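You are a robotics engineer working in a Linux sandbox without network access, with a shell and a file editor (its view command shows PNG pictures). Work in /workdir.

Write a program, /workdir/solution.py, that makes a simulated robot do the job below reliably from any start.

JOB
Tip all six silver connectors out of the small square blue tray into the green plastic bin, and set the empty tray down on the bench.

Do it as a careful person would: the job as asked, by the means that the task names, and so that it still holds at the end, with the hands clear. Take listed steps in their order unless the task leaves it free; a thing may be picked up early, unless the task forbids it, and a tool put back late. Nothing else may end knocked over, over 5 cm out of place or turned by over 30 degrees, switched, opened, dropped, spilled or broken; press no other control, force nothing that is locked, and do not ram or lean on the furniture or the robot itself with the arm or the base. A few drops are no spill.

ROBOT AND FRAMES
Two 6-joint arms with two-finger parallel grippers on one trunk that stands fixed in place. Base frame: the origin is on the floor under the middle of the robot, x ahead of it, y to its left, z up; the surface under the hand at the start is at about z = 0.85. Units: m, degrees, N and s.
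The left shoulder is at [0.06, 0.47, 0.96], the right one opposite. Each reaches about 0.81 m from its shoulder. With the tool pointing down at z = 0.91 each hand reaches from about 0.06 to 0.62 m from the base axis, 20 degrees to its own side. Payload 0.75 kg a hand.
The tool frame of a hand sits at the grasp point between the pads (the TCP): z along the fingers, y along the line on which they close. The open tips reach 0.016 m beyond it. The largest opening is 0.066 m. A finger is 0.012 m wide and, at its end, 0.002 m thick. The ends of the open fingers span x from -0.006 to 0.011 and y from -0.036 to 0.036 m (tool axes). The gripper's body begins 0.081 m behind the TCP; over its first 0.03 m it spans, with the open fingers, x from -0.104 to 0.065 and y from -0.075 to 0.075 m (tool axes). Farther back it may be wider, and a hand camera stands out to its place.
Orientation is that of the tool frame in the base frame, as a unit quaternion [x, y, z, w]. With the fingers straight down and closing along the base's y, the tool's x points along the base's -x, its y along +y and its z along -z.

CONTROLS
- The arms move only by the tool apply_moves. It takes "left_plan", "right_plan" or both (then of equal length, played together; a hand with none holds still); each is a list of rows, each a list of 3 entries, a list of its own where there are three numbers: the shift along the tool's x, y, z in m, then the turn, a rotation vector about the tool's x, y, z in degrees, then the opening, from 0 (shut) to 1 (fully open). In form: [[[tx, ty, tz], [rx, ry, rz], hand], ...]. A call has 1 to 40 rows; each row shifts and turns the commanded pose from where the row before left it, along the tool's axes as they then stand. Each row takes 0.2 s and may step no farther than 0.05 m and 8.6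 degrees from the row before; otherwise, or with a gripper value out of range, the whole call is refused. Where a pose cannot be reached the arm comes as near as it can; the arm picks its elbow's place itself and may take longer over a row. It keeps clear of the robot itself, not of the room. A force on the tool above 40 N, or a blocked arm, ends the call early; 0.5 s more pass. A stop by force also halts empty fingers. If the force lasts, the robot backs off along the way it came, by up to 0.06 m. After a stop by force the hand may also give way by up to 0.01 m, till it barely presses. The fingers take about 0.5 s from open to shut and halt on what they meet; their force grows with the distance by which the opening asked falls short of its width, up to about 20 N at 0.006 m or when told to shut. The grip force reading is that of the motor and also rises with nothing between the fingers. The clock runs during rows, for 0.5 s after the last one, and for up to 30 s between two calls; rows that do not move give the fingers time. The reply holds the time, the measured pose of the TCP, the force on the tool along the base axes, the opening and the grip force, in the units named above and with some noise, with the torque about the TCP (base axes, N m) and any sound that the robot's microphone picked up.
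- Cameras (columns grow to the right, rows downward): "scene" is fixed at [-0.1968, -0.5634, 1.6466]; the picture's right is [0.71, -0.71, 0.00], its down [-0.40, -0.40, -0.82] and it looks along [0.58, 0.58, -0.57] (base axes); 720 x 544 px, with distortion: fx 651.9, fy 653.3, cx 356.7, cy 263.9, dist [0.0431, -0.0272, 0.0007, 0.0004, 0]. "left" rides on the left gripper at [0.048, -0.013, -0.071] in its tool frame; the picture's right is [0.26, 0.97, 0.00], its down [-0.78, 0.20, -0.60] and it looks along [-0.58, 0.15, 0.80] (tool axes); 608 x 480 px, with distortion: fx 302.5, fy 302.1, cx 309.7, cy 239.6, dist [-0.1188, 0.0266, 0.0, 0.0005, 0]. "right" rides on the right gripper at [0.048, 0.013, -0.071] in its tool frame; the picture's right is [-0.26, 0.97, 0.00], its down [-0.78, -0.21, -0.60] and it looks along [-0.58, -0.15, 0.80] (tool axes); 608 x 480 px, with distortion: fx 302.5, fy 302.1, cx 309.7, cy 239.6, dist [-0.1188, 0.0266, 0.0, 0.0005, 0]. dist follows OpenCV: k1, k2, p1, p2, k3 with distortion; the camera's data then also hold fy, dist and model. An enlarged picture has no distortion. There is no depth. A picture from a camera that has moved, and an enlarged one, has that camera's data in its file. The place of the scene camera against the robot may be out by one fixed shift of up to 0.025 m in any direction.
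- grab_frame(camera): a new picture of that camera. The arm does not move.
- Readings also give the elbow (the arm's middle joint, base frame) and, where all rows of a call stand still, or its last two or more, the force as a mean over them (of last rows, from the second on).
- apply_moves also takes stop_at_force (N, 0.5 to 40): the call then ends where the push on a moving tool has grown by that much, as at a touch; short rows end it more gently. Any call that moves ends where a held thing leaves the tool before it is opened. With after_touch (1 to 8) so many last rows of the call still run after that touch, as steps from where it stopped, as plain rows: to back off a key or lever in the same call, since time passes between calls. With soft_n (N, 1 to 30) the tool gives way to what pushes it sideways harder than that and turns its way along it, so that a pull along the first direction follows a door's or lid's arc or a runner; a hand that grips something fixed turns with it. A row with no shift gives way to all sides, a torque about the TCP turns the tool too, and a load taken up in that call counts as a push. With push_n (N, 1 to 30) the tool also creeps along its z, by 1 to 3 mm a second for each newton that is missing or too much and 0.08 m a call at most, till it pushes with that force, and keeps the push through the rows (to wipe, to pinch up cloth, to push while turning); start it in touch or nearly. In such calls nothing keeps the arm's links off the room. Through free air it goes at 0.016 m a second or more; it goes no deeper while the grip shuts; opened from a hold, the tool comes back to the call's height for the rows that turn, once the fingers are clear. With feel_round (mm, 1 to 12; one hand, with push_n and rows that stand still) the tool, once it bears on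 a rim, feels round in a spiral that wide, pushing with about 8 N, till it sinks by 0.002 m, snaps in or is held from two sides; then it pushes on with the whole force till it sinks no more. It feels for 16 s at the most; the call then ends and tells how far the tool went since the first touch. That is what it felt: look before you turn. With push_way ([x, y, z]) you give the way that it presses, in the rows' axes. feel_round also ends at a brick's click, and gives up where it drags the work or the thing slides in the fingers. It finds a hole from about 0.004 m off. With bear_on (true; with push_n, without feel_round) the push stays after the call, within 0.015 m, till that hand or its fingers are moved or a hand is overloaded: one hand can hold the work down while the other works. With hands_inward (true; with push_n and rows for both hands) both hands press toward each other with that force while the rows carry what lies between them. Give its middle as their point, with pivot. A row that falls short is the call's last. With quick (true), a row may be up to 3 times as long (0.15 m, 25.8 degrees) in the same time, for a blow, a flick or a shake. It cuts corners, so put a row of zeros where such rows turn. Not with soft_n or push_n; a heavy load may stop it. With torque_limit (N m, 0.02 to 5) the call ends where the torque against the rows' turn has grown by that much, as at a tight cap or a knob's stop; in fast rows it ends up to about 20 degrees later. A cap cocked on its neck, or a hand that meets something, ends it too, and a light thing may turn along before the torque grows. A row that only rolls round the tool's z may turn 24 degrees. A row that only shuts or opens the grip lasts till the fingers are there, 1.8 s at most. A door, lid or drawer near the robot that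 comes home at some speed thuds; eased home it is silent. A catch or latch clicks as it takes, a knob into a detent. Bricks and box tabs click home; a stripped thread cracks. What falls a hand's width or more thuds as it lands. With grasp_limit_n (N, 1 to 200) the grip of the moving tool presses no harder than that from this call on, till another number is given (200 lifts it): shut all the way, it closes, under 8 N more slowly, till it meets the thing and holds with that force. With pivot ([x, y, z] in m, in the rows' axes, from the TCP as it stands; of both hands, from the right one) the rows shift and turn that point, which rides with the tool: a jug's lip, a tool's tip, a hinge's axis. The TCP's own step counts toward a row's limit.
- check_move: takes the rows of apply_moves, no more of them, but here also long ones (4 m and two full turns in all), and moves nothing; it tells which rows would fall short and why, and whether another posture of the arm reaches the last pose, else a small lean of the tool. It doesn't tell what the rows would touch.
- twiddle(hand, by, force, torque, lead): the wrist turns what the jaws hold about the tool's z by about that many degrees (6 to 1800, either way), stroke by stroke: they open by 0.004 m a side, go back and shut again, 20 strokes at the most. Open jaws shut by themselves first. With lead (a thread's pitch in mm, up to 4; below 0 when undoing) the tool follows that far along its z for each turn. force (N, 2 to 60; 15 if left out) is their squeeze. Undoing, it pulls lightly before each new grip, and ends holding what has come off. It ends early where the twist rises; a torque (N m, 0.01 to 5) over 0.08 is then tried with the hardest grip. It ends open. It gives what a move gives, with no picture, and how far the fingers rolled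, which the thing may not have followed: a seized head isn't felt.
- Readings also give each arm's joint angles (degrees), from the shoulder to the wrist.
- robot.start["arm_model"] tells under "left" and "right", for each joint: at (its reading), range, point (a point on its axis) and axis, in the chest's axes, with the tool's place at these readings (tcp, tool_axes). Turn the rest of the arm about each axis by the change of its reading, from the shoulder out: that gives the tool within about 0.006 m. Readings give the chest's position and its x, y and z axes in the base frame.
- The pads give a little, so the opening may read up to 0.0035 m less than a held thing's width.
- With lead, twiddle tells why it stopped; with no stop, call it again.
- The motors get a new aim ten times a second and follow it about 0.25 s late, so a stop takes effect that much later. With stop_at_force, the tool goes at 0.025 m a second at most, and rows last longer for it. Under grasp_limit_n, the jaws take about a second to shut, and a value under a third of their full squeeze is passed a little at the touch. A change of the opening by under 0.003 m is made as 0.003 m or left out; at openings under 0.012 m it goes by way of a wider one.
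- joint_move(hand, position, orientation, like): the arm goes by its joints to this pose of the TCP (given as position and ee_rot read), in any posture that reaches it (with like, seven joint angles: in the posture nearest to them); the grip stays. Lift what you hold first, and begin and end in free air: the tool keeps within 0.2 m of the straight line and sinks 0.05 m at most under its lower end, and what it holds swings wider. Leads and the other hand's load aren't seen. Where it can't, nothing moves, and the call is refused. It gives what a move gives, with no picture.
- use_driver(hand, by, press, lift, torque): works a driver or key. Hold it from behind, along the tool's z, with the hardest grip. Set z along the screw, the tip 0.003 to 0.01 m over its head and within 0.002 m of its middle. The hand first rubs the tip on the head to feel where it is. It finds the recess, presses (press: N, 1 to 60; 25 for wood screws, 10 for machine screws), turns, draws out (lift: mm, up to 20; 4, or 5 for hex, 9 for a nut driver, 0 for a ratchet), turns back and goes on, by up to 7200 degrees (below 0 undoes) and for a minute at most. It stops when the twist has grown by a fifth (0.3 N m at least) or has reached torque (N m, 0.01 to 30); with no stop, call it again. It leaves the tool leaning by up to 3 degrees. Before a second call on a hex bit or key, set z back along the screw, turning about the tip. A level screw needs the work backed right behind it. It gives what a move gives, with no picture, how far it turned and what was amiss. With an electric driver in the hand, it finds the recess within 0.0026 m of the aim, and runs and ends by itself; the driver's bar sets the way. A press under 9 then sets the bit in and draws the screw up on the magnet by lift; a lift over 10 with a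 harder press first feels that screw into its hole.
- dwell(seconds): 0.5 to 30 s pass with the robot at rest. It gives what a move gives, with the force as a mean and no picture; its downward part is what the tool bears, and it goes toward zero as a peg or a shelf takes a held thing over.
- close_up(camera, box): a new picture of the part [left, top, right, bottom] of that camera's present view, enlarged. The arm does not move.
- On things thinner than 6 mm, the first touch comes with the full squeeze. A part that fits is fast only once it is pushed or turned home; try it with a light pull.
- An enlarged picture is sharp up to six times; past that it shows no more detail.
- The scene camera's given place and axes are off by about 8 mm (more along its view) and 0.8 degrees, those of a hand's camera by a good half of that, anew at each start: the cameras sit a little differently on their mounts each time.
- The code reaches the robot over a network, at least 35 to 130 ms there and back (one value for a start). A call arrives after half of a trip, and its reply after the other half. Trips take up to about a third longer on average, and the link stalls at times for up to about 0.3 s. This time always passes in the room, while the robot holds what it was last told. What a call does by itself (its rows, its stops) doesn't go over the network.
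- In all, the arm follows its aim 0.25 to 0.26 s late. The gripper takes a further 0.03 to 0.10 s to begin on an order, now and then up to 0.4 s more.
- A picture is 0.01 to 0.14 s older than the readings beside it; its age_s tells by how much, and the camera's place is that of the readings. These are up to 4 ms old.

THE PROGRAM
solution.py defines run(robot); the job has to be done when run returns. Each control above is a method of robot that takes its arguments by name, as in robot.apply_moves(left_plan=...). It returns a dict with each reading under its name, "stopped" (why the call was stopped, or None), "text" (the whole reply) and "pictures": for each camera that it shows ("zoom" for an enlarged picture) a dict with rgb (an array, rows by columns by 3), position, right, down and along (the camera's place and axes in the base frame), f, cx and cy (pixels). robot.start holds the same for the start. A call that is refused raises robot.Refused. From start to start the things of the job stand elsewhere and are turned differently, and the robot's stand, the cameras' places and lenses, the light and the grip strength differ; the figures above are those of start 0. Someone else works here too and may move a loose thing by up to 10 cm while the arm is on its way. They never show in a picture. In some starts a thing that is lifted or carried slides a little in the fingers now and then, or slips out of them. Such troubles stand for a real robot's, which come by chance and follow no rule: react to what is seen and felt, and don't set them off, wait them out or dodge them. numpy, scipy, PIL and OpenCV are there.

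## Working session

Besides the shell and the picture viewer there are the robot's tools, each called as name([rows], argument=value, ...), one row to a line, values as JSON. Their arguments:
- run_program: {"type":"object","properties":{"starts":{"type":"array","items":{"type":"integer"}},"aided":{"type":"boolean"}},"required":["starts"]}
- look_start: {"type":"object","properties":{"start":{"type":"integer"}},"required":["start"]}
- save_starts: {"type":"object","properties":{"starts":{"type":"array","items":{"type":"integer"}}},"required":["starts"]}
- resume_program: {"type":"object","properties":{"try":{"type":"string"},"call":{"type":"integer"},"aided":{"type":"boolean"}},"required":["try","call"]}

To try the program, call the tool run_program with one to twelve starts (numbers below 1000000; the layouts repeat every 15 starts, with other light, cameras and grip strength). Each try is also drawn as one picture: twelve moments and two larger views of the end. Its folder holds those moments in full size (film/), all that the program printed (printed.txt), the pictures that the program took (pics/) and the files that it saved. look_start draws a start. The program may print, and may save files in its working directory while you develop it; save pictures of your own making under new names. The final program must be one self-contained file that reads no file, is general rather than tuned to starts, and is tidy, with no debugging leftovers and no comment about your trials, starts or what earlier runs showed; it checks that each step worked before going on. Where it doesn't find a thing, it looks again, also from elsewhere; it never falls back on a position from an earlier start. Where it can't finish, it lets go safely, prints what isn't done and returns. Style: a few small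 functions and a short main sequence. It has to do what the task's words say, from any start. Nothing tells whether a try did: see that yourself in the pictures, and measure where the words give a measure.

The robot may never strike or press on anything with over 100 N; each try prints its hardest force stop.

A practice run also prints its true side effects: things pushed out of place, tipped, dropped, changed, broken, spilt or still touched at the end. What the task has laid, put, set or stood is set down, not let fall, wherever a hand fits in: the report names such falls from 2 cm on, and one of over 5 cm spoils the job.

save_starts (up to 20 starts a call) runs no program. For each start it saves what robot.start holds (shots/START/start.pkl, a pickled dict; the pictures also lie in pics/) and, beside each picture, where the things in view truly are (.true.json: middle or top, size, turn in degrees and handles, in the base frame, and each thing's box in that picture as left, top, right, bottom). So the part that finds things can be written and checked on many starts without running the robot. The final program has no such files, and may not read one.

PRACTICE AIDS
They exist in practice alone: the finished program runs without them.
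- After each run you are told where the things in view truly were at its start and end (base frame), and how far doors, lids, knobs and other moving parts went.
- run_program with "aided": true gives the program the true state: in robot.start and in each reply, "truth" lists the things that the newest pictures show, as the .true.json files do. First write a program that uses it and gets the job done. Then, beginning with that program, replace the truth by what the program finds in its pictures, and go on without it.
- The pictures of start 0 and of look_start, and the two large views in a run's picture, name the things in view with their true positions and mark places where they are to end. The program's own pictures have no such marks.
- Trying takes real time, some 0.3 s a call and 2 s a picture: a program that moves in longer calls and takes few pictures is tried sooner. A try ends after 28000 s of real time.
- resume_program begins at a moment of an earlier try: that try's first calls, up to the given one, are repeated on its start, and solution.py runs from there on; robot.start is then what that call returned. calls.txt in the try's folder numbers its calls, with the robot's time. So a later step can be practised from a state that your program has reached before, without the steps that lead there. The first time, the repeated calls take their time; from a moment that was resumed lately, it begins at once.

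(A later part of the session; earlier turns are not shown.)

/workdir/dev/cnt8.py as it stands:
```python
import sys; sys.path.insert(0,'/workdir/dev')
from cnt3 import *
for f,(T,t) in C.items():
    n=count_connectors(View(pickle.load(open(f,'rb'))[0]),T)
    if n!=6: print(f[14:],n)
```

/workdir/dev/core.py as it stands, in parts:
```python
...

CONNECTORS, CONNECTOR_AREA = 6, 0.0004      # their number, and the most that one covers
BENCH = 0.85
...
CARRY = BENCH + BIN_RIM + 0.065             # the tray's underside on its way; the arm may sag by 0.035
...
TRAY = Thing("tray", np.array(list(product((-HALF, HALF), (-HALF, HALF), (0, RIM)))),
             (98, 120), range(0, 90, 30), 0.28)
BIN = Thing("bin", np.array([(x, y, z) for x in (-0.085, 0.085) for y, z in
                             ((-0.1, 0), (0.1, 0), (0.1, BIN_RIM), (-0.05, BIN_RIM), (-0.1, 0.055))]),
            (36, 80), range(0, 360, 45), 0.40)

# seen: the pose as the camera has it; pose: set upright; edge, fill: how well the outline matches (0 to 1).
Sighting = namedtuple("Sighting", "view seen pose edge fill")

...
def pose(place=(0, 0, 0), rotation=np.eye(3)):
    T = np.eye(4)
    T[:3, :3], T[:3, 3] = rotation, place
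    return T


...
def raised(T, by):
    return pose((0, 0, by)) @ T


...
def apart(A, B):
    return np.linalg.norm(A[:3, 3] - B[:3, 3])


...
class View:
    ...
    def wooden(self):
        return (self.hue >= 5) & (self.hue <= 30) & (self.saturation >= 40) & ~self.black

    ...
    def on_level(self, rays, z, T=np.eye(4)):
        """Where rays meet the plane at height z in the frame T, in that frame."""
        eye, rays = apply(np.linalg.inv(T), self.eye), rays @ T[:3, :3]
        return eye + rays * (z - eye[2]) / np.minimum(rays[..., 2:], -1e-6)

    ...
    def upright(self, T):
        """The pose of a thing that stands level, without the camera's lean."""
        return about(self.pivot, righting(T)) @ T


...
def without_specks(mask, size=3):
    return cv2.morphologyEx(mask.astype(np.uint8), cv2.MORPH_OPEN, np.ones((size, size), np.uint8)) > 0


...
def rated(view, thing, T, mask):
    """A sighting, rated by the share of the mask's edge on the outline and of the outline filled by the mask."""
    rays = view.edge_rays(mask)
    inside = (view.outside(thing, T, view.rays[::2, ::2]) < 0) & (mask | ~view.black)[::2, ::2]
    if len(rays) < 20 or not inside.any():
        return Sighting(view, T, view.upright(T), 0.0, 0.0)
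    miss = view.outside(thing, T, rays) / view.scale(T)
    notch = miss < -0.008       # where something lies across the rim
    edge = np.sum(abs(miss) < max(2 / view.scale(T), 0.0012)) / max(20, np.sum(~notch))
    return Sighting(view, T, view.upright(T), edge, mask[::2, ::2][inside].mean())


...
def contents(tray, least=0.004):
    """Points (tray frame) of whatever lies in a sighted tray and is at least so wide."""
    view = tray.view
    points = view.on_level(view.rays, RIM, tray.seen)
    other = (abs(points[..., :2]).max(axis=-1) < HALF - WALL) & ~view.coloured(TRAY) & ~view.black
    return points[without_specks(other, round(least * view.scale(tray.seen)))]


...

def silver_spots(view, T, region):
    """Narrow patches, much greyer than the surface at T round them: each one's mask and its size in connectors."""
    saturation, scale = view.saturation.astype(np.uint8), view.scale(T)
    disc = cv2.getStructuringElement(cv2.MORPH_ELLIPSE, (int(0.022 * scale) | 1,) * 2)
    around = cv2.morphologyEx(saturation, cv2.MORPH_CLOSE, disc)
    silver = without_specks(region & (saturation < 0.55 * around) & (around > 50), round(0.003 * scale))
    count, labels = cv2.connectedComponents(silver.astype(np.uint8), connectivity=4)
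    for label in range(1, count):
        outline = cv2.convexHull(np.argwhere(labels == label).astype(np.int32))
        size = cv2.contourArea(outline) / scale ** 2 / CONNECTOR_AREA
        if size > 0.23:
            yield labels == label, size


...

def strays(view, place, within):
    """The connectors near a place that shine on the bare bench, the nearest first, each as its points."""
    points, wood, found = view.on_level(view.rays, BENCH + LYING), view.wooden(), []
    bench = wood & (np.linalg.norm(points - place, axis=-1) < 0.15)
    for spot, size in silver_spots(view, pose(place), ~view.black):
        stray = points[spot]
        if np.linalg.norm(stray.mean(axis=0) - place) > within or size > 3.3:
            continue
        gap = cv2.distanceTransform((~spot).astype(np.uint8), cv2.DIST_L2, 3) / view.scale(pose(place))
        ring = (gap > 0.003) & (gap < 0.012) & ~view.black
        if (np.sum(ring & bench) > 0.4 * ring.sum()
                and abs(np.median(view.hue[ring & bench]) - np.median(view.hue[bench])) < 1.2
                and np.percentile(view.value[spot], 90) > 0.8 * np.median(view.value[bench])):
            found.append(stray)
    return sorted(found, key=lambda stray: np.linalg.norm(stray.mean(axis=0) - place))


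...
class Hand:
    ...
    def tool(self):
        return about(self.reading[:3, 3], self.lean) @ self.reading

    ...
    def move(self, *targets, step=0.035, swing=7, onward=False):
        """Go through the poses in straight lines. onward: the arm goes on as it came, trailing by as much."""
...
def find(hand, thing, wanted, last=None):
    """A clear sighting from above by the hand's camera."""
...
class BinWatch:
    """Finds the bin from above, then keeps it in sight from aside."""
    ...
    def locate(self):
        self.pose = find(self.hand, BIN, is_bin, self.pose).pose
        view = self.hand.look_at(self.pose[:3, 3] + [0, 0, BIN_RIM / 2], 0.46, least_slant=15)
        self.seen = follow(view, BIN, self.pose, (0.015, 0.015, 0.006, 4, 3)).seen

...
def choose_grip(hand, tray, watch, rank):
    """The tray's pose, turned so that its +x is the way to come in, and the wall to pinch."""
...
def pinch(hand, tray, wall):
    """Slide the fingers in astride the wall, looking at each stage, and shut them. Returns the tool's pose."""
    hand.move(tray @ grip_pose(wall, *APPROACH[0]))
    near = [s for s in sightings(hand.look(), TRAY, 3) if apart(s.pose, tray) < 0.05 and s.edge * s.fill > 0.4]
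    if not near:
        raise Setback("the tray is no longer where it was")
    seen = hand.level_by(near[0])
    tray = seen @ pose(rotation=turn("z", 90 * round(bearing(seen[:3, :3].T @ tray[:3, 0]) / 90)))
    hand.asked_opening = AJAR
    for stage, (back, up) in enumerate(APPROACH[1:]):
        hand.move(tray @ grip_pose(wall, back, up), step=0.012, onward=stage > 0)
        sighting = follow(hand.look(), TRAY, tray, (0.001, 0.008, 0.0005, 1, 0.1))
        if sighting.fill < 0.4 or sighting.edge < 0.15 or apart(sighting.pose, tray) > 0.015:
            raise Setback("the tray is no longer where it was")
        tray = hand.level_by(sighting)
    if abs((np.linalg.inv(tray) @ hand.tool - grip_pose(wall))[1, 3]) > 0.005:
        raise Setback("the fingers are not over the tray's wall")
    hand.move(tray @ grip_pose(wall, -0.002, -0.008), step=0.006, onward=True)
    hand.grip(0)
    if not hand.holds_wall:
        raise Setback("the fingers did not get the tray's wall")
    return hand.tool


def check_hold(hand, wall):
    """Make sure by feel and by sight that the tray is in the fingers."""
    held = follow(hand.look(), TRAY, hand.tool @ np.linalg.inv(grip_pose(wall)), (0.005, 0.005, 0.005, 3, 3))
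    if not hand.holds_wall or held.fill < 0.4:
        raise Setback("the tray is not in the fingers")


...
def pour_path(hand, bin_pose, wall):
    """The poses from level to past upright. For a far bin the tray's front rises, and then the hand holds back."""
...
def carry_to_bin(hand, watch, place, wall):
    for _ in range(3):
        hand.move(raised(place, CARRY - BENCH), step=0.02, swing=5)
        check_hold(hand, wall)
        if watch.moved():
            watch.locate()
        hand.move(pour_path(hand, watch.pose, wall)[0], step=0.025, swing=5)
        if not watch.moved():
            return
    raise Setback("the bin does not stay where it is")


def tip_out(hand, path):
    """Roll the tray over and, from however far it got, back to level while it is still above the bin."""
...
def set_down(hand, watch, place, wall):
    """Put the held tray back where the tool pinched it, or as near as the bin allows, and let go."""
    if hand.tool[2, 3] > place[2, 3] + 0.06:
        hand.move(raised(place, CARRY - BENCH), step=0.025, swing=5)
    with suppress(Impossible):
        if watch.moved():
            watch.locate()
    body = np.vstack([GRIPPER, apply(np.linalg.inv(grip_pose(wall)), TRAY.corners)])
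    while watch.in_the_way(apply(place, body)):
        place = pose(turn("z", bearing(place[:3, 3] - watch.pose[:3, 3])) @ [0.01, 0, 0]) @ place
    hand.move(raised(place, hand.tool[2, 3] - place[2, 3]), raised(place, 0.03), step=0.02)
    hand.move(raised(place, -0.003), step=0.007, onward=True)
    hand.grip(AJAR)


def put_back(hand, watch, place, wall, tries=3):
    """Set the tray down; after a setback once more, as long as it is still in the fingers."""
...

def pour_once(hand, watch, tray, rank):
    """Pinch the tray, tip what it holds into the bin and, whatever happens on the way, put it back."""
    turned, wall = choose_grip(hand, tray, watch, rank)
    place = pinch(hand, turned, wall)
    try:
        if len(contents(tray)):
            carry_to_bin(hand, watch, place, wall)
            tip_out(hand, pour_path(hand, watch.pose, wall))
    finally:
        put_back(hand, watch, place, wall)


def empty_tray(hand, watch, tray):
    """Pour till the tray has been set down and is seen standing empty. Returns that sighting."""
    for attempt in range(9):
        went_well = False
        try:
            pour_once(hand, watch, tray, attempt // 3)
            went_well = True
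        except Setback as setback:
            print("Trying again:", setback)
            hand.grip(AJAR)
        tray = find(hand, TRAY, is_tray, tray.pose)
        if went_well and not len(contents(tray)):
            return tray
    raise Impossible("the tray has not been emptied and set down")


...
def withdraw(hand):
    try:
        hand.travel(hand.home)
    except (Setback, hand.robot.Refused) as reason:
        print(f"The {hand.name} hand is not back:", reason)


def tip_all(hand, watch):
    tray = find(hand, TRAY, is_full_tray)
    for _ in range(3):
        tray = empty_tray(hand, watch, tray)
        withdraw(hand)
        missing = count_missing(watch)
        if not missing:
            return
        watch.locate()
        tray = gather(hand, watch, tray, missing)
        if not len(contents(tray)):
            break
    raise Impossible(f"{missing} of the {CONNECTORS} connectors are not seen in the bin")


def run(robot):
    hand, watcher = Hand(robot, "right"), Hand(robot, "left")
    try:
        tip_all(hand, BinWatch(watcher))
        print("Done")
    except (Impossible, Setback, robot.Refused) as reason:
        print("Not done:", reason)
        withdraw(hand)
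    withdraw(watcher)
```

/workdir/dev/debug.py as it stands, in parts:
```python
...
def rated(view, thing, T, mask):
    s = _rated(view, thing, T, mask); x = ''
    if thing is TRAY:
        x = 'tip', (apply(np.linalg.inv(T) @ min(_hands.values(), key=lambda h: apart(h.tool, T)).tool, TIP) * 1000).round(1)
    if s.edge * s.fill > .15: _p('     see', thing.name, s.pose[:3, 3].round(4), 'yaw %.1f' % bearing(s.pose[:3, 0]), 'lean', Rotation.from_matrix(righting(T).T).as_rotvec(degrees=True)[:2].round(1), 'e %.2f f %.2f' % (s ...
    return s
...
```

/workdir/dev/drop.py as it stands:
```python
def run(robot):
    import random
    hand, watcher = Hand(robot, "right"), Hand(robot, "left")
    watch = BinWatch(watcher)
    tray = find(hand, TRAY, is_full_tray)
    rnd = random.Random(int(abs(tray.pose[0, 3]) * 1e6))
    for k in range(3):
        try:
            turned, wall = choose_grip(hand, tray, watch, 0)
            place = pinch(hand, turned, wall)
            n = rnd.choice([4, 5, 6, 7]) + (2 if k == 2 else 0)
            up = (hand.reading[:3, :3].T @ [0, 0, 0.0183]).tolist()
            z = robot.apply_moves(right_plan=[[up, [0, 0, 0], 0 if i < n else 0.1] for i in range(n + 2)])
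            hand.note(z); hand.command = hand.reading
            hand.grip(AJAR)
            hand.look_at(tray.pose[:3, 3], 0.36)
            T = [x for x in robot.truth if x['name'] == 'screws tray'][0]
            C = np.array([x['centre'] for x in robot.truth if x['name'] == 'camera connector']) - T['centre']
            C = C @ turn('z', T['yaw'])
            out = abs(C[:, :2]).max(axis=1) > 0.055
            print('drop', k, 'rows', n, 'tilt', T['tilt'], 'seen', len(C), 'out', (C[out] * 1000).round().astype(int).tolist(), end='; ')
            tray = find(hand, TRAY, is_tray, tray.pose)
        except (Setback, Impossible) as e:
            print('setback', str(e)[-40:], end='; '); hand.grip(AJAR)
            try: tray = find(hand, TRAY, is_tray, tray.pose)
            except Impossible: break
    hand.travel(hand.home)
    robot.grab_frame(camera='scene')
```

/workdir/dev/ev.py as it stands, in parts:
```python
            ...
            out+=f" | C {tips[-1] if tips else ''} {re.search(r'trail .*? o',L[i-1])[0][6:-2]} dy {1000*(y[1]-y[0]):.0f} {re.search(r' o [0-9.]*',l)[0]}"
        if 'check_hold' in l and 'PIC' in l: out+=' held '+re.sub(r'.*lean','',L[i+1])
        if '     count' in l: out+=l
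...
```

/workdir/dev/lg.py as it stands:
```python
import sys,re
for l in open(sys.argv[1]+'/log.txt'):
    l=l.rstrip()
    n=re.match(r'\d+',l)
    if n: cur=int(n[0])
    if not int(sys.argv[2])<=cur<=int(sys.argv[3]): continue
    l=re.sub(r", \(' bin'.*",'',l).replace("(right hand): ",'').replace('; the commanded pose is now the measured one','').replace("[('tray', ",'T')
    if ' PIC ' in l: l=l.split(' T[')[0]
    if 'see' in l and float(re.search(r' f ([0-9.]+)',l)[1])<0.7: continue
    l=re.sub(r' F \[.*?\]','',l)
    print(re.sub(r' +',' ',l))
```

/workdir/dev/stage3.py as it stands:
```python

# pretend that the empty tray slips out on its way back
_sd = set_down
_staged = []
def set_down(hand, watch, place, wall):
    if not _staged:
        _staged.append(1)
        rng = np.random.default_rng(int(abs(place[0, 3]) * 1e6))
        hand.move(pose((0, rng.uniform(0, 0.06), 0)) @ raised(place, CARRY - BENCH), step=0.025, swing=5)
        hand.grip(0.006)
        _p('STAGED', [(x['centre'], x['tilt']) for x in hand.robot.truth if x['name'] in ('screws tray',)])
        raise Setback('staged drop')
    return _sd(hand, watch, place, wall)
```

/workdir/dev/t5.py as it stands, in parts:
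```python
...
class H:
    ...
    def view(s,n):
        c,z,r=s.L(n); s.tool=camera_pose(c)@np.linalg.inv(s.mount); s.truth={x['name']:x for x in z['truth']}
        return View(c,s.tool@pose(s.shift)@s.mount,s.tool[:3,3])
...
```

```bash
cd /workdir; python - <<'E'
p='dev/core.py';s=open(p).read()
def rep(a,b):
    global s
    assert s.count(a)==1,(s.count(a),a); s=s.replace(a,b)
rep("CONNECTORS, CONNECTOR_AREA = 6, 0.0004      # their number, and the most that one covers","CONNECTORS, CONNECTOR_AREA = 6, 0.00048     # their number, and the most that one covers in a picture")
a=s.index("def silver_spots("); b=s.index("def strays(")
s=s[:a]+'''def silver_spots(view, T, region, greyer, narrowest, widest):
    """Patches greyer than the surface at T round them: each one's mask, and its size in connectors."""
    saturation, scale = view.saturation.astype(np.uint8), view.scale(T)
    disc = cv2.getStructuringElement(cv2.MORPH_ELLIPSE, (int(widest * scale) | 1,) * 2)
    around = cv2.morphologyEx(saturation, cv2.MORPH_CLOSE, disc)
    silver = without_specks(region & (saturation < greyer * around) & (around > 50), round(narrowest * scale))
    count, labels = cv2.connectedComponents(silver.astype(np.uint8), connectivity=4)
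    for label in range(1, count):
        outline = cv2.convexHull(np.argwhere(labels == label).astype(np.int32))
        yield labels == label, cv2.contourArea(outline) / scale ** 2 / CONNECTOR_AREA


def count_connectors(view, bin_pose):
    """How many connectors lie on the bin's floor; those that touch go by their size."""
    floor = (abs(view.on_level(view.rays, 0.01, bin_pose)) < BIN.corners.max(axis=0) + 0.002).all(axis=-1)
    spots = silver_spots(view, raised(bin_pose, 0.01), floor, 0.7, 0.005, 0.018)
    return sum(int(np.ceil(size)) for _, size in spots if size > 0.125)


'''+s[b:]
rep("silver_spots(view, pose(place), ~view.black):","silver_spots(view, pose(place), ~view.black, 0.55, 0.003, 0.022):")
rep("> within or size > 3.3:","> within or not 0.19 < size < 2.7:")

# bare bench inside the outline
rep('''# seen: the pose as the camera has it; pose: set upright; edge, fill: how well the outline matches (0 to 1).
Sighting = namedtuple("Sighting", "view seen pose edge fill")''','''# seen: the pose as the camera has it; pose: set upright; edge: the share of the patch's edge that is on the outline;
# fill, bare: the shares of the outline's inside that have the thing's colour and the bench's.
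Sighting = namedtuple("Sighting", "view seen pose edge fill bare")''')
rep('''    """A sighting, rated by the share of the mask's edge on the outline and of the outline filled by the mask."""''','''    """The sighting of a thing at pose T, rated against the patch of its colour."""''')
rep("view.upright(T), 0.0, 0.0)","view.upright(T), 0.0, 0.0, 1.0)")
rep("    return Sighting(view, T, view.upright(T), edge, mask[::2, ::2][inside].mean())","""    fill, bare = (pixels[::2, ::2][inside].mean() for pixels in (mask, view.wooden()))
    return Sighting(view, T, view.upright(T), edge, fill, bare)""")
rep("if sighting.fill < 0.4 or sighting.edge < 0.15 or apart(sighting.pose, tray) > 0.015:","if sighting.bare > 0.18 or sighting.edge < 0.15 or apart(sighting.pose, tray) > 0.015:")

# set the tray down from the carrying height, and at its own place if it has fallen elsewhere
rep('''    """Put the held tray back where the tool pinched it, or as near as the bin allows, and let go."""
    if hand.tool[2, 3] > place[2, 3] + 0.06:
        hand.move(raised(place, CARRY - BENCH), step=0.025, swing=5)
''','''    """Lower the held tray till the tool is at the place, or as near as the bin allows, and let go."""
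    hand.move(raised(place, CARRY - BENCH), step=0.025, swing=5)
''')
rep("hand.move(raised(place, hand.tool[2, 3] - place[2, 3]), raised(place, 0.03), step=0.02)","hand.move(raised(place, CARRY - BENCH), raised(place, 0.03), step=0.02)")
rep('''def pour_once(hand, watch, tray, rank):
    """Pinch the tray, tip what it holds into the bin and, whatever happens on the way, put it back."""
    turned, wall = choose_grip(hand, tray, watch, rank)
    place = pinch(hand, turned, wall)
    try:
        if len(contents(tray)):
            carry_to_bin(hand, watch, place, wall)
            tip_out(hand, pour_path(hand, watch.pose, wall))
    finally:
        put_back(hand, watch, place, wall)


def empty_tray(hand, watch, tray):
    """Pour till the tray has been set down and is seen standing empty. Returns that sighting."""''','''def pour_once(hand, watch, tray, rank, goal):
    """Pinch the tray, tip what it holds into the bin and, whatever happens on the way, set it down at the goal."""
    turned, wall = choose_grip(hand, tray, watch, rank)
    place = pinch(hand, turned, wall)
    try:
        if len(contents(tray)):
            carry_to_bin(hand, watch, place, wall)
            tip_out(hand, pour_path(hand, watch.pose, wall))
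        else:
            lift(hand, place, wall)
    finally:
        put_back(hand, watch, pose([*(goal - tray.pose)[:2, 3], 0]) @ place, wall)


def empty_tray(hand, watch, tray, goal=None):
    """Pour till the tray has been set down, at the goal or where it stood, and is seen empty. Returns that sighting."""''')
rep("pour_once(hand, watch, tray, attempt // 3)","pour_once(hand, watch, tray, attempt // 3, tray.pose if goal is None else goal)")
rep('''def check_hold(hand, wall):
    """Make sure by feel and by sight that the tray is in the fingers."""
''','''def lift(hand, place, wall):
    """Bring the tray high above where it was pinched, and make sure by feel and by sight that it is in the fingers."""
    hand.move(raised(place, CARRY - BENCH), step=0.02, swing=5)
''')
rep('''        hand.move(raised(place, CARRY - BENCH), step=0.02, swing=5)
        check_hold(hand, wall)
''','''        lift(hand, place, wall)
''')
rep('''def tip_all(hand, watch):
    tray = find(hand, TRAY, is_full_tray)
    for _ in range(3):''','''def tip_all(hand, watch, tray):
    """Pour till all connectors are counted in the bin. Returns the last sighting of the tray."""
    for _ in range(4):''')
rep('''        if not missing:
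            return
''','''        if not missing:
            return tray
''')
rep('''        tip_all(hand, BinWatch(watcher))
        print("Done")
    except (Impossible, Setback, robot.Refused) as reason:
        print("Not done:", reason)
        withdraw(hand)
    withdraw(watcher)''','''        watch = BinWatch(watcher)
        full = find(hand, TRAY, is_full_tray)
        empty = tip_all(hand, watch, full)
        if apart(empty.pose, full.pose) > 0.05:
            watch.locate()
            empty_tray(hand, watch, find(hand, TRAY, is_tray, empty.pose), goal=full.pose)
        print("Done")
    except (Impossible, Setback, robot.Refused) as reason:
        print("Not done:", reason)
    withdraw(hand)
    withdraw(watcher)''')
open(p,'w').write(s)
p='dev/debug.py';s=open(p).read()
rep("'e %.2f f %.2f' % (s.edge, s.fill)","'e %.2f f %.2f b %.2f' % (s.edge, s.fill, s.bare)")
open(p,'w').write(s)
p='dev/ev.py';s=open(p).read()
rep("'check_hold' in l and 'PIC' in l","' lift' in l and 'PIC' in l")
open(p,'w').write(s)
E
python dev/cnt8.py; cat dev/core.py dev/debug.py dev/stage3.py > solution.py; awk 'length>120{print FILENAME": "FNR": "length}' dev/core.py
```

```text
015_start45/z037.pkl 7
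017_start43/z068.pkl 4
017_start43/z071.pkl 4
018_start43/z069.pkl 1
018_start43/z072.pkl 1
020_start62/z030.pkl 0
020_start62/z033.pkl 0
020_start64/z030.pkl 0
020_start64/z033.pkl 0
020_start65/z030.pkl 0
020_start65/z033.pkl 0
021_start67/z051.pkl 7
dev/core.py: 726: 121
```

run_program(starts=[71,72,74], aided=true)

```text
start 71: the program ran to its end; ended at 169 s after 125 calls; force stops 0; side effects: none; picture: runs/023_start71/film.png
truly, at the start (base frame, m): screws tray middle [0.4, -0.15, 0.858], turned -180.0 degrees; returns bin middle [0.395, 0.073, 0.905], turned 88.0 degrees; camera connector middle [0.425, -0.128, 0.867], turned -180.0 degrees; camera connector middle [0.4, -0.128, 0.867], turned -180.0 degrees; camera connector middle [0.375, -0.128, 0.867], turned -180.0 degrees; camera connector middle [0.425, -0.172, 0.867], turned -180.0 degrees; camera connector middle [0.4, -0.172, 0.867], turned -180.0 degrees; camera connector middle [0.375, -0.172, 0.867], turned -180.0 degrees; charger box middle [0.565, 0.395, 0.91], turned -86.0 degrees; solid state drive box middle [0.557, -0.455, 0.861], turned 0.0 degrees; mouse box middle [0.57, 0.545, 0.875], turned 0.0 degrees; hub box middle [0.565, -0.615, 0.865], turned -90.0 degrees; battery box middle [0.565, 0.285, 0.877], turned -96.0 degrees; scan station power switch middle [0.643, -0.465, 0.892], turned to 50.0 degrees (shut 0.0, open 50.0)
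truly, at the end (base frame, m): screws tray middle [0.405, -0.146, 0.858], turned -178.0 degrees; returns bin middle [0.394, 0.073, 0.905], turned 88.0 degrees; camera connector middle [0.481, 0.057, 0.86], turned 11.0 degrees; camera connector middle [0.454, 0.065, 0.86], turned -89.0 degrees; camera connector middle [0.418, 0.009, 0.86], turned 74.0 degrees; camera connector middle [0.359, 0.092, 0.86], turned 115.0 degrees; camera connector middle [0.339, 0.085, 0.867], turned -62.0 degrees; camera connector middle [0.343, 0.102, 0.86], turned -78.0 degrees; charger box middle [0.565, 0.395, 0.91], turned -86.0 degrees; solid state drive box middle [0.557, -0.455, 0.861], turned 0.0 degrees; mouse box middle [0.57, 0.545, 0.875], turned 0.0 degrees; hub box middle [0.565, -0.615, 0.865], turned -90.0 degrees; battery box middle [0.565, 0.285, 0.877], turned -96.0 degrees; scan station power switch middle [0.643, -0.465, 0.892], turned to 50.0 degrees (shut 0.0, open 50.0)
truly, parts that move: scan station power switch turns from 0 (shut) to 50 (open) degrees: 50 at the start, 50 to 50 on the way, 50 at the end; parcel scale power switch turns from 0 (shut) to 50 (open) degrees: 50 at the start, 50 to 50 on the way, 50 at the end; order carton first long flap turns from 0 (shut) to 105 (open) degrees: 100.6 at the start, 100.6 to 100.6 on the way, 100.6 at the end; order carton second end flap turns from 0 (shut) to 105 (open) degrees: 109.5 at the start, 109.5 to 109.5 on the way, 109.5 at the end; parcel scale tare key slides from 0 (shut) to 4 (open) mm: -0 at the start, -0 to -0 on the way, -0 at the end; order carton first end flap turns from 0 (shut) to 105 (open) degrees: 109.6 at the start, 109.6 to 109.6 on the way, 109.6 at the end
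Trying again: staged drop
Trying again: stopped in row 6 (right hand): the held thing left the tool; the commanded pose is now the measured one
Trying again: the tray is no longer where it was
Trying again: stopped in row 5 (right hand): the held thing left the tool; the commanded pose is now the measured one
Done

start 72: the program ran to its end; ended at 181 s after 135 calls; force stops 0; side effects: screw tray was dropped, not set down; picture: runs/023_start72/film.png
truly, at the start (base frame, m): screws tray middle [0.35, -0.1, 0.858], turned -180.0 degrees; returns bin middle [0.289, 0.197, 0.905], turned 12.0 degrees; camera connector middle [0.375, -0.078, 0.867], turned -180.0 degrees; camera connector middle [0.35, -0.078, 0.867], turned -180.0 degrees; camera connector middle [0.325, -0.078, 0.867], turned -180.0 degrees; camera connector middle [0.375, -0.122, 0.867], turned -180.0 degrees; camera connector middle [0.35, -0.122, 0.867], turned -180.0 degrees; camera connector middle [0.325, -0.122, 0.867], turned -180.0 degrees; solid state drive box middle [0.507, -0.405, 0.861], turned 0.0 degrees; hub box middle [0.515, -0.565, 0.865], turned -90.0 degrees; scan station power switch middle [0.593, -0.415, 0.892], turned to 50.0 degrees (shut 0.0, open 50.0); memory stick box middle [0.508, 0.225, 0.858], turned 0.0 degrees; battery box middle [0.515, 0.335, 0.877], turned -96.0 degrees; adapter box middle [0.515, 0.025, 0.899], turned 0.0 degrees; stock terminal 0 key middle [0.631, -0.559, 0.883], slid to -0.0 (shut 0.0, open 0.004); stock terminal 1 key middle [0.655, -0.53, 0.892], slid to -0.0 (shut 0.0, open 0.004)
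truly, at the end (base frame, m): screws tray middle [0.397, -0.066, 0.858], turned -146.0 degrees; returns bin middle [0.289, 0.197, 0.905], turned 12.0 degrees; camera connector middle [0.235, 0.114, 0.867], turned 76.0 degrees; camera connector middle [0.318, -0.033, 0.857], turned 39.0 degrees; camera connector middle [0.317, -0.088, 0.857], turned 124.0 degrees; camera connector middle [0.34, -0.117, 0.857], turned -132.0 degrees; camera connector middle [0.255, 0.147, 0.86], turned 59.0 degrees; camera connector middle [0.214, -0.113, 0.857], turned -137.0 degrees; solid state drive box middle [0.507, -0.405, 0.861], turned 0.0 degrees; hub box middle [0.515, -0.565, 0.865], turned -90.0 degrees; scan station power switch middle [0.593, -0.415, 0.892], turned to 50.0 degrees (shut 0.0, open 50.0); memory stick box middle [0.508, 0.225, 0.858], turned 0.0 degrees; battery box middle [0.515, 0.335, 0.877], turned -96.0 degrees; stock terminal 0 key middle [0.631, -0.559, 0.883], slid to -0.0 (shut 0.0, open 0.004); adapter box middle [0.517, 0.026, 0.899], turned 2.0 degrees; stock terminal 1 key middle [0.655, -0.53, 0.892], slid to -0.0 (shut 0.0, open 0.004)
truly, parts that move: scan station power switch turns from 0 (shut) to 50 (open) degrees: 50 at the start, 50 to 50 on the way, 50 at the end; stock terminal 0 key slides from 0 (shut) to 4 (open) mm: -0 at the start, -0 to -0 on the way, -0 at the end; stock terminal 1 key slides from 0 (shut) to 4 (open) mm: -0 at the start, -0 to -0 on the way, -0 at the end; order carton first long flap turns from 0 (shut) to 105 (open) degrees: 100.6 at the start, 100.6 to 100.6 on the way, 100.6 at the end; order carton second end flap turns from 0 (shut) to 105 (open) degrees: 109.5 at the start, 109.5 to 109.5 on the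 way, 109.5 at the end; parcel scale power switch turns from 0 (shut) to 50 (open) degrees: 50 at the start, 50 to 50 on the way, 50 at the end; order carton first end flap turns from 0 (shut) to 105 (open) degrees: 109.6 at the start, 109.6 to 109.6 on the way, 109.6 at the end; parcel scale tare key slides from 0 (shut) to 4 (open) mm: -0 at the start, -0 to -0 on the way, -0 at the end
Trying again: stopped in row 6 (right hand): the held thing left the tool; the commanded pose is now the measured one
Trying again: the tray is not in the fingers
Trying again: staged drop
Trying again: stopped in row 6 (right hand): the held thing left the tool; the commanded pose is now the measured one
Not done: 4 of the 6 connectors are not seen in the bin

start 74: the program ran to its end; ended at 83 s after 57 calls; force stops 0; side effects: none; picture: runs/023_start74/film.png
truly, at the start (base frame, m): screws tray middle [0.45, -0.1, 0.858], turned -180.0 degrees; returns bin middle [0.429, 0.093, 0.905], turned 114.0 degrees; camera connector middle [0.475, -0.078, 0.867], turned -180.0 degrees; camera connector middle [0.45, -0.078, 0.867], turned -180.0 degrees; camera connector middle [0.425, -0.078, 0.867], turned -180.0 degrees; camera connector middle [0.475, -0.122, 0.867], turned -180.0 degrees; camera connector middle [0.45, -0.122, 0.867], turned -180.0 degrees; camera connector middle [0.425, -0.122, 0.867], turned -180.0 degrees; charger box middle [0.615, 0.445, 0.91], turned -86.0 degrees; solid state drive box middle [0.607, -0.405, 0.861], turned 0.0 degrees; hub box middle [0.615, -0.565, 0.865], turned -90.0 degrees; battery box middle [0.615, 0.335, 0.877], turned -96.0 degrees; mouse box middle [0.62, 0.595, 0.875], turned 0.0 degrees
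truly, at the end (base frame, m): screws tray middle [0.454, -0.102, 0.858], turned -179.0 degrees; returns bin middle [0.428, 0.093, 0.905], turned 114.0 degrees; camera connector middle [0.447, 0.16, 0.86], turned 105.0 degrees; camera connector middle [0.363, 0.02, 0.86], turned 32.0 degrees; camera connector middle [0.444, 0.065, 0.86], turned -49.0 degrees; camera connector middle [0.458, 0.098, 0.86], turned -38.0 degrees; camera connector middle [0.387, 0.13, 0.86], turned 178.0 degrees; camera connector middle [0.424, 0.07, 0.86], turned 136.0 degrees; charger box middle [0.615, 0.445, 0.91], turned -86.0 degrees; solid state drive box middle [0.607, -0.405, 0.861], turned 0.0 degrees; hub box middle [0.615, -0.565, 0.865], turned -90.0 degrees; battery box middle [0.615, 0.335, 0.877], turned -96.0 degrees; mouse box middle [0.62, 0.595, 0.875], turned 0.0 degrees
truly, parts that move: order carton first long flap turns from 0 (shut) to 105 (open) degrees: 100.6 at the start, 100.6 to 100.6 on the way, 100.6 at the end; scan station power switch turns from 0 (shut) to 50 (open) degrees: 50 at the start, 50 to 50 on the way, 50 at the end; order carton second end flap turns from 0 (shut) to 105 (open) degrees: 109.5 at the start, 109.5 to 109.5 on the way, 109.5 at the end; parcel scale power switch turns from 0 (shut) to 50 (open) degrees: 50 at the start, 50 to 50 on the way, 50 at the end; order carton first end flap turns from 0 (shut) to 105 (open) degrees: 109.6 at the start, 109.6 to 109.6 on the way, 109.6 at the end; parcel scale tare key slides from 0 (shut) to 4 (open) mm: -0 at the start, -0 to -0 on the way, -0 at the end
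Trying again: staged drop
Done
```

```bash
cd /workdir; python dev/lg.py runs/023_start72 17 135 | cut -c1-200 | grep -v "PIC\|see bin"
```

```text
17 18.7 r pinch 6 [0.3511, -0.1422, 0.8735] trail [3 0 7] o 0.0185 T[0.35, -0.1, 0.858], -180.0, 0)
18 20.1 r grip 3 [0.3516, -0.1418, 0.8739] trail [3 0 8] o 0.0021 T[0.35, -0.1, 0.858], -180.0, 0)
19 22.3 r lift 10 [0.3501, -0.145, 0.9439] trail [ -1 -3 -105] o 0.0 stopped in row 6 the held thing left the tool T[0.346, -0.107, 0.858], -179.0, 0)
20 23.7 r grip 3 [0.3502, -0.1449, 0.944] trail [0 0 0] o 0.0181 T[0.346, -0.107, 0.858], -179.0, 0)
21 24.9 r find 3 [0.3511, -0.1442, 1.0277] trail [ 1 1 -12] o 0.0181 T[0.346, -0.107, 0.858], -179.0, 0)
22 27.7 r find 11 [0.3126, -0.1144, 1.0447] trail [-1 0 2] o 0.0655 T[0.346, -0.107, 0.858], -179.0, 0)
 see tray [ 0.3489 -0.1108 0.8514] yaw 89.4 lean [-2.6 -0.7] e 1.00 f 0.94 b 0.00 tip [-11.9 44.1 178.9]
 see tray [ 0.5159 -0.4175 0.8502] yaw -2.1 lean [-0.4 -0.3] e 1.00 f 0.93 b 0.00 tip [-221.9 286.7 180.4]
 see tray [ 0.7129 -0.2421 0.8512] yaw 89.5 lean [-0.6 -2.4] e 0.91 f 0.96 b 0.00 tip [115.5 409.7 179.7]
24 30.8 r pinch 10 [0.4051, -0.2319, 0.9431] trail [1 2 6] o 0.0655 T[0.346, -0.107, 0.858], -179.0, 0)
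 see tray [ 0.3376 -0.1055 0.8439] yaw 1.7 lean [-1.6 3. ] e 0.95 f 0.95 b 0.00 tip [ 64.4 -121.3 82.5]
26 33.0 r pinch 7 [0.3931, -0.1625, 0.9097] trail [-2 -1 3] o 0.0178 T[0.346, -0.107, 0.858], -179.0, 0)
 see tray [ 0.3382 -0.1049 0.8435] yaw 91.8 lean [ 0. -0.1] e 0.83 f 0.95 b 0.00 tip [-52.2 -52.5 49.5]
28 34.4 r pinch 3 [0.3962, -0.1364, 0.8906] trail [-2 -1 3] o 0.0178 T[0.346, -0.107, 0.858], -179.0, 0)
 see tray [ 0.3381 -0.1043 0.8434] yaw 91.6 lean [ 0. -0.] e 0.72 f 0.94 b 0.00 tip [-27. -56.5 30.6]
30 35.5 r pinch 2 [0.3962, -0.1239, 0.8827] trail [-2 -2 3] o 0.0178 T[0.346, -0.107, 0.858], -179.0, 0)
 see tray [ 0.3377 -0.1042 0.8433] yaw 91.6 lean [ 0. -0.] e 0.74 f 0.94 b 0.00 tip [-14.8 -57. 22.8]
32 37.5 r pinch 6 [0.3976, -0.1015, 0.8645] trail [ 1 0 12] o 0.0181 T[0.346, -0.106, 0.858], -179.0, 0)
33 38.9 r grip 3 [0.3978, -0.0997, 0.865] trail [ 1 2 12] o 0.0021 T[0.352, -0.104, 0.858], -179.0, 0)
34 41.5 r lift 10 [0.3986, -0.0989, 1.021] trail [ 1 1 -19] o 0.0067 T[0.352, -0.103, 0.998], -179.0, 18)
36 44.0 r grip 3 [0.3985, -0.0986, 1.0238] trail [ 1 1 -16] o 0.0181 thud, thud T[0.435, -0.079, 0.87], -166.0, 13)
37 46.7 r find 11 [0.3097, -0.123, 1.0443] trail [ 1 -1 2] o 0.0655 T[0.435, -0.079, 0.87], -166.0, 13)
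 see tray [ 0.4304 -0.067 0.8576] yaw 15.1 lean [-4.4 -6.4] e 0.92 f 0.94 b 0.00 tip [-141.9 -27.4 172.7]
 see tray [ 0.6661 -0.2257 0.852 ] yaw 88.4 lean [-1.3 -4.5] e 0.61 f 0.90 b 0.00 tip [ 84.5 367.6 178.6]
39 48.1 r find 2 [0.3649, -0.1011, 1.0426] trail [-3 -1 3] o 0.0655 T[0.435, -0.079, 0.87], -166.0, 13)
 see tray [ 0.4347 -0.0688 0.8593] yaw 102.9 lean [-3.5 -4.3] e 0.92 f 0.95 b 0.00 tip [-19.2 83.2 167.4]
 see tray [ 0.7552 -0.3251 0.8489] yaw -14.0 lean [-1.5 2.8] e 0.72 f 0.90 b 0.00 tip [-436.3 116.5 177.2]
41 50.9 r pinch 9 [0.3299, -0.1506, 0.949] trail [2 0 4] o 0.0655 T[0.435, -0.079, 0.87], -166.0, 13)
 see tray [ 0.4278 -0.0527 0.8799] yaw 15.1 lean [-5.3 -1.5] e 0.94 f 0.93 b 0.00 tip [-113.6 -67.4 52.6]
 see tray [ 0.6917 -0.6495 0.85 ] yaw 46.7 lean [-0.9 -0.9] e 0.68 f 0.90 b 0.00 tip [120.2 602.6 82.3]
43 53.1 r pinch 6 [0.3856, -0.1238, 0.9464] trail [-1 -2 3] o 0.0176 T[0.435, -0.079, 0.87], -166.0, 13)
 see tray [ 0.4282 -0.0542 0.8776] yaw 14.7 lean [-0.2 0.1] e 1.00 f 0.92 b 0.00 tip [-52.5 -56.1 51.6]
45 54.5 r pinch 3 [0.4099, -0.1165, 0.9246] trail [-3 -1 3] o 0.0176 T[0.435, -0.079, 0.87], -166.0, 13)
 see tray [ 0.4295 -0.0582 0.8765] yaw 14.8 lean [-0.1 0. ] e 1.00 f 0.92 b 0.00 tip [-27.7 -51.3 31.1]
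47 55.6 r pinch 2 [0.4247, -0.1172, 0.9164] trail [-2 -1 3] o 0.0176 T[0.435, -0.079, 0.87], -166.0, 13)
 see tray [ 0.4304 -0.0602 0.8768] yaw 14.9 lean [ 0. -0.] e 0.97 f 0.94 b 0.00 tip [-14.1 -53.7 22.7]
49 57.6 r pinch 6 [0.4456, -0.1139, 0.8909] trail [-1 0 4] o 0.0176 T[0.436, -0.08, 0.87], -164.0, 10)
50 59.0 r grip 3 [0.4472, -0.1131, 0.8907] trail [0 1 4] o 0.0034 T[0.435, -0.076, 0.87], -164.0, 10)
51 61.5 r lift 9 [0.4487, -0.1105, 1.0453] trail [ 2 3 -20] o 0.0021 T[0.435, -0.071, 1.014], -164.0, 14)
 see tray [ 0.4283 -0.0618 1.0305] yaw 11.5 lean [-3. -0.5] e 0.54 f 0.97 b 0.00 tip [ 15.9 -50.8 -1. ]
 path D 0.709 nose 12 back [20, 17, 5, 8, 5, 0, 0, 0, 0, 0, 0, 0, 0]
54 64.5 r carry_to_bin 10 [0.3613, 0.1019, 1.0442] trail [ 1 -1 -2] o 0.0021 T[0.325, 0.129, 1.016], -133.0, 12)
 path D 0.709 nose 12 back [20, 17, 5, 8, 5, 0, 0, 0, 0, 0, 0, 0, 0]
56 72.9 r tip_out 38 [0.2287, 0.1847, 1.134] trail [ 1 0 -3] o 0.0021 thud, thud T[0.285, 0.171, 1.093], -92.0, 124)
57 74.1 r grip 3 [0.2282, 0.185, 1.1344] trail [ 0 1 -3] o 0.0021 T[0.285, 0.172, 1.094], -92.0, 124)
58 79.8 r tip_out 25 [0.359, 0.1064, 1.0548] trail [ -2 3 -11] o 0.0021 T[0.322, 0.132, 1.019], -132.0, 12)
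59 82.2 r set_down 9 [0.4474, -0.0733, 1.049] trail [ 0 7 -17] o 0.0021 T[0.435, -0.034, 1.011], -163.0, 14)
60 83.6 r grip 3 [0.4474, -0.0745, 1.0494] trail [ 0 6 -16] o 0.0059 T[0.406, -0.064, 0.858], -147.0, 0)
STAGED [([0.406, -0.064, 0.858], 0)]
61 85.0 r grip 3 [0.4481, -0.0762, 1.0502] trail [ 1 4 -16] o 0.0178 T[0.406, -0.064, 0.858], -147.0, 0)
62 87.4 r find 9 [0.3711, -0.1002, 1.0438] trail [-1 1 3] o 0.0659 T[0.406, -0.064, 0.858], -147.0, 0)
 see tray [ 0.5848 -0.2546 0.8495] yaw 62.2 lean [-2.3 -1.3] e 0.25 f 0.75 b 0.10 tip [ 28.1 264.8 177.9]
 see tray [ 0.4022 -0.054 0.856 ] yaw 30.6 lean [6.5 0.8] e 0.98 f 0.96 b 0.00 tip [-60.3 -27.6 172.2]
64 91.2 r pinch 14 [0.4142, -0.1874, 0.9443] trail [-2 1 2] o 0.0659 T[0.406, -0.064, 0.858], -147.0, 0)
 see tray [ 0.4006 -0.0646 0.8429] yaw 33.6 lean [1.8 4. ] e 0.95 f 0.97 b 0.00 tip [ -56. -104.3 84.2]
66 93.3 r pinch 6 [0.3877, -0.1442, 0.9115] trail [ 2 -1 5] o 0.0185 T[0.406, -0.064, 0.858], -147.0, 0)
 see tray [ 0.3991 -0.0645 0.8428] yaw 123.9 lean [-0. 0.] e 0.86 f 0.98 b 0.00 tip [-52.4 54.5 51.7]
68 94.6 r pinch 3 [0.3718, -0.1236, 0.8907] trail [ 2 -1 6] o 0.0185 T[0.406, -0.064, 0.858], -147.0, 0)
 see tray [ 0.3991 -0.0647 0.8432] yaw 124.0 lean [ 0. -0.] e 0.92 f 0.99 b 0.00 tip [-25.8 56. 30.4]
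70 95.9 r pinch 2 [0.3652, -0.1134, 0.883] trail [ 3 -1 6] o 0.0185 T[0.406, -0.064, 0.858], -147.0, 0)
 see tray [ 0.3988 -0.065 0.8433] yaw 124.1 lean [ 0. -0.] e 0.90 f 0.99 b 0.00 tip [-14.1 55.8 22.8]
72 97.9 r pinch 6 [0.355, -0.0941, 0.8633] trail [ 4 2 13] o 0.0185 T[0.406, -0.064, 0.858], -147.0, 0)
73 99.3 r grip 3 [0.3547, -0.0929, 0.8638] trail [ 4 4 13] o 0.0021 T[0.406, -0.064, 0.858], -147.0, 0)
74 101.6 r lift 10 [0.3532, -0.0949, 0.9446] trail [ -1 -2 -94] o 0.0 stopped in row 6 the held thing left the tool T[0.396, -0.071, 0.858], -146.0, 0)
75 103.4 r grip 3 [0.3534, -0.0948, 0.9448] trail [0 0 0] o 0.0181 T[0.396, -0.071, 0.858], -146.0, 0)
76 104.6 r find 3 [0.3541, -0.0939, 1.027] trail [ 1 1 -13] o 0.0181 T[0.396, -0.071, 0.858], -146.0, 0)
77 107.8 r find 13 [0.3409, -0.0912, 1.0442] trail [ 0 -1 4] o 0.0655 T[0.396, -0.071, 0.858], -146.0, 0)
 see tray [ 0.3979 -0.07 0.8543] yaw 31.6 lean [ 0.5 -1.8] e 0.93 f 0.98 b 0.00 tip [-68.9 9.4 174.1]
 see tray [ 0.7558 -0.2995 0.8492] yaw 75.3 lean [-1.5 3. ] e 0.88 f 0.92 b 0.00 tip [ 89. 457.6 178.5]
79 110.5 r pinch 8 [0.2659, -0.086, 0.9447] trail [2 0 4] o 0.0655 T[0.396, -0.071, 0.858], -146.0, 0)
 see tray [ 0.391 -0.0607 0.8525] yaw 34.2 lean [3.8 0.6] e 0.88 f 0.97 b 0.00 tip [-112.2 48.3 75.5]
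 see tray [ 0.805 -0.3285 0.8522] yaw 41.7 lean [-0.2 0.8] e 0.69 f 0.79 b 0.00 tip [-235.4 538.7 76.1]
81 112.9 r pinch 6 [0.3112, -0.0486, 0.9205] trail [-1 -2 5] o 0.0176 T[0.396, -0.071, 0.858], -146.0, 0)
 see tray [ 0.39 -0.0614 0.8516] yaw 34.6 lean [-0. 0.1] e 0.76 f 0.97 b 0.00 tip [-51.1 55.5 52. ]
83 114.3 r pinch 3 [0.3313, -0.0334, 0.8987] trail [-1 -2 5] o 0.0176 T[0.396, -0.071, 0.858], -146.0, 0)
 see tray [ 0.3899 -0.0612 0.8516] yaw 34.7 lean [-0. 0.] e 0.60 f 0.97 b 0.00 tip [-25.9 56.5 30.3]
85 115.4 r pinch 2 [0.3407, -0.0262, 0.8915] trail [-1 -1 5] o 0.0176 T[0.396, -0.071, 0.858], -146.0, 0)
 see tray [ 0.39 -0.0614 0.8515] yaw 34.6 lean [-0. 0.] e 0.46 f 0.97 b 0.00 tip [-14. 57.2 22.7]
87 117.4 r pinch 6 [0.3596, -0.0129, 0.8722] trail [ 1 2 13] o 0.0176 T[0.396, -0.071, 0.858], -146.0, 0)
88 118.8 r grip 3 [0.3605, -0.0124, 0.8725] trail [ 2 2 13] o 0.0021 T[0.395, -0.068, 0.858], -146.0, 0)
89 121.4 r lift 10 [0.3605, -0.0124, 1.0298] trail [ 0 0 -18] o 0.0021 T[0.391, -0.064, 1.014], -145.0, 1)
 see tray [ 0.3869 -0.0593 1.0112] yaw 33.4 lean [-1.5 -0.4] e 0.65 f 0.97 b 0.00 tip [10.2 54.9 2.7]
91 122.4 r set_down 1 [0.3606, -0.0119, 1.031] trail [ 0 0 -16] o 0.0021 T[0.391, -0.064, 1.015], -145.0, 1)
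93 125.0 r set_down 9 [0.3609, -0.0112, 0.9119] trail [0 1 9] o 0.0021 T[0.395, -0.066, 0.893], -147.0, 5)
94 127.0 r set_down 7 [0.362, -0.0103, 0.8752] trail [ 2 4 15] o 0.0021 T[0.396, -0.066, 0.858], -146.0, 0)
95 129.3 r grip 3 [0.362, -0.0106, 0.8749] trail [ 2 4 15] o 0.0181 T[0.397, -0.066, 0.858], -146.0, 0)
96 131.1 r find 6 [0.3624, -0.0118, 1.0233] trail [ 0 -1 -17] o 0.0181 T[0.397, -0.066, 0.858], -146.0, 0)
97 133.5 r find 9 [0.3462, -0.0931, 1.0456] trail [-1 0 4] o 0.0659 T[0.397, -0.066, 0.858], -146.0, 0)
 see tray [ 0.3988 -0.0668 0.8536] yaw 31.9 lean [-3.1 -0.6] e 1.00 f 0.99 b 0.00 tip [-68.1 3.9 176.6]
 see tray [ 0.8047 -0.3367 0.8482] yaw -4.7 lean [0.6 5.3] e 0.86 f 0.89 b 0.00 tip [-481.9 197.5 181.9]
99 136.8 r withdraw 12 [0.3022, -0.4714, 1.1512] trail [ 2 -1 -8] o 0.0659 T[0.397, -0.066, 0.858], -146.0, 0)
100 142.0 l count_missing 23 [0.2745, 0.2072, 1.1592] trail [-5 -1 1] o 0.0659 T[0.397, -0.066, 0.858], -146.0, 0)
 count 2
103 143.4 l count_missing 2 [0.2793, 0.2033, 1.1159] trail [-1 -6 -2] o 0.0659 T[0.397, -0.066, 0.858], -146.0, 0)
 count 2
106 148.9 l find 23 [0.2154, 0.224, 1.1606] trail [-3 -1 1] o 0.0659 T[0.397, -0.066, 0.858], -146.0, 0)
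108 151.0 l locate 5 [0.1066, 0.3388, 1.2045] trail [-1 -5 1] o 0.0659 T[0.397, -0.066, 0.858], -146.0, 0)
110 154.4 r spot_stray 13 [0.3134, -0.0394, 1.0445] trail [ 1 -4 5] o 0.0659 T[0.397, -0.066, 0.858], -146.0, 0)
112 155.9 r spot_stray 3 [0.3566, -0.1034, 1.0286] trail [ 2 3 -12] o 0.0659 T[0.397, -0.066, 0.858], -146.0, 0)
114 157.8 r spot_stray 5 [0.2684, 0.0175, 1.0442] trail [ 1 -5 4] o 0.0659 T[0.397, -0.066, 0.858], -146.0, 0)
116 160.0 r spot_stray 7 [0.402, -0.1784, 1.0377] trail [ 0 1 -6] o 0.0659 T[0.397, -0.066, 0.858], -146.0, 0)
118 162.4 r spot_stray 6 [0.2491, -0.0491, 1.0471] trail [ 1 -3 3] o 0.0659 T[0.397, -0.066, 0.858], -146.0, 0)
120 164.1 r spot_stray 4 [0.3651, -0.0315, 1.0267] trail [ 0 1 -13] o 0.0659 T[0.397, -0.066, 0.858], -146.0, 0)
122 165.7 r spot_stray 4 [0.2879, -0.1285, 1.036] trail [ 5 3 -8] o 0.0659 T[0.397, -0.066, 0.858], -146.0, 0)
124 167.3 r spot_stray 4 [0.4097, -0.0941, 1.0441] trail [-4 -3 4] o 0.0659 T[0.397, -0.066, 0.858], -146.0, 0)
126 169.6 r spot_stray 7 [0.2047, 0.0113, 1.0428] trail [2 0 3] o 0.0659 T[0.397, -0.066, 0.858], -146.0, 0)
128 171.3 r spot_stray 4 [0.3286, 0.0364, 1.0447] trail [-2 -2 5] o 0.0659 T[0.397, -0.066, 0.858], -146.0, 0)
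130 173.8 r spot_stray 8 [0.3202, -0.2117, 1.0388] trail [ 1 4 -5] o 0.0659 T[0.397, -0.066, 0.858], -146.0, 0)
132 175.6 r spot_stray 5 [0.4561, -0.1636, 1.0445] trail [-3 -1 4] o 0.0659 T[0.397, -0.066, 0.858], -146.0, 0)
134 178.6 r withdraw 11 [0.3034, -0.4708, 1.1562] trail [ 3 -1 -3] o 0.0659 T[0.397, -0.066, 0.858], -146.0, 0)
135 180.8 l withdraw 8 [0.2794, 0.2096, 1.2198] trail [-5 -2 2] o 0.0659 T[0.397, -0.066, 0.858], -146.0, 0)
shifts [array([ 0.0009, 0.0044, -0.0109]), array([ 0.0023, 0.0003, -0.0062])]
```

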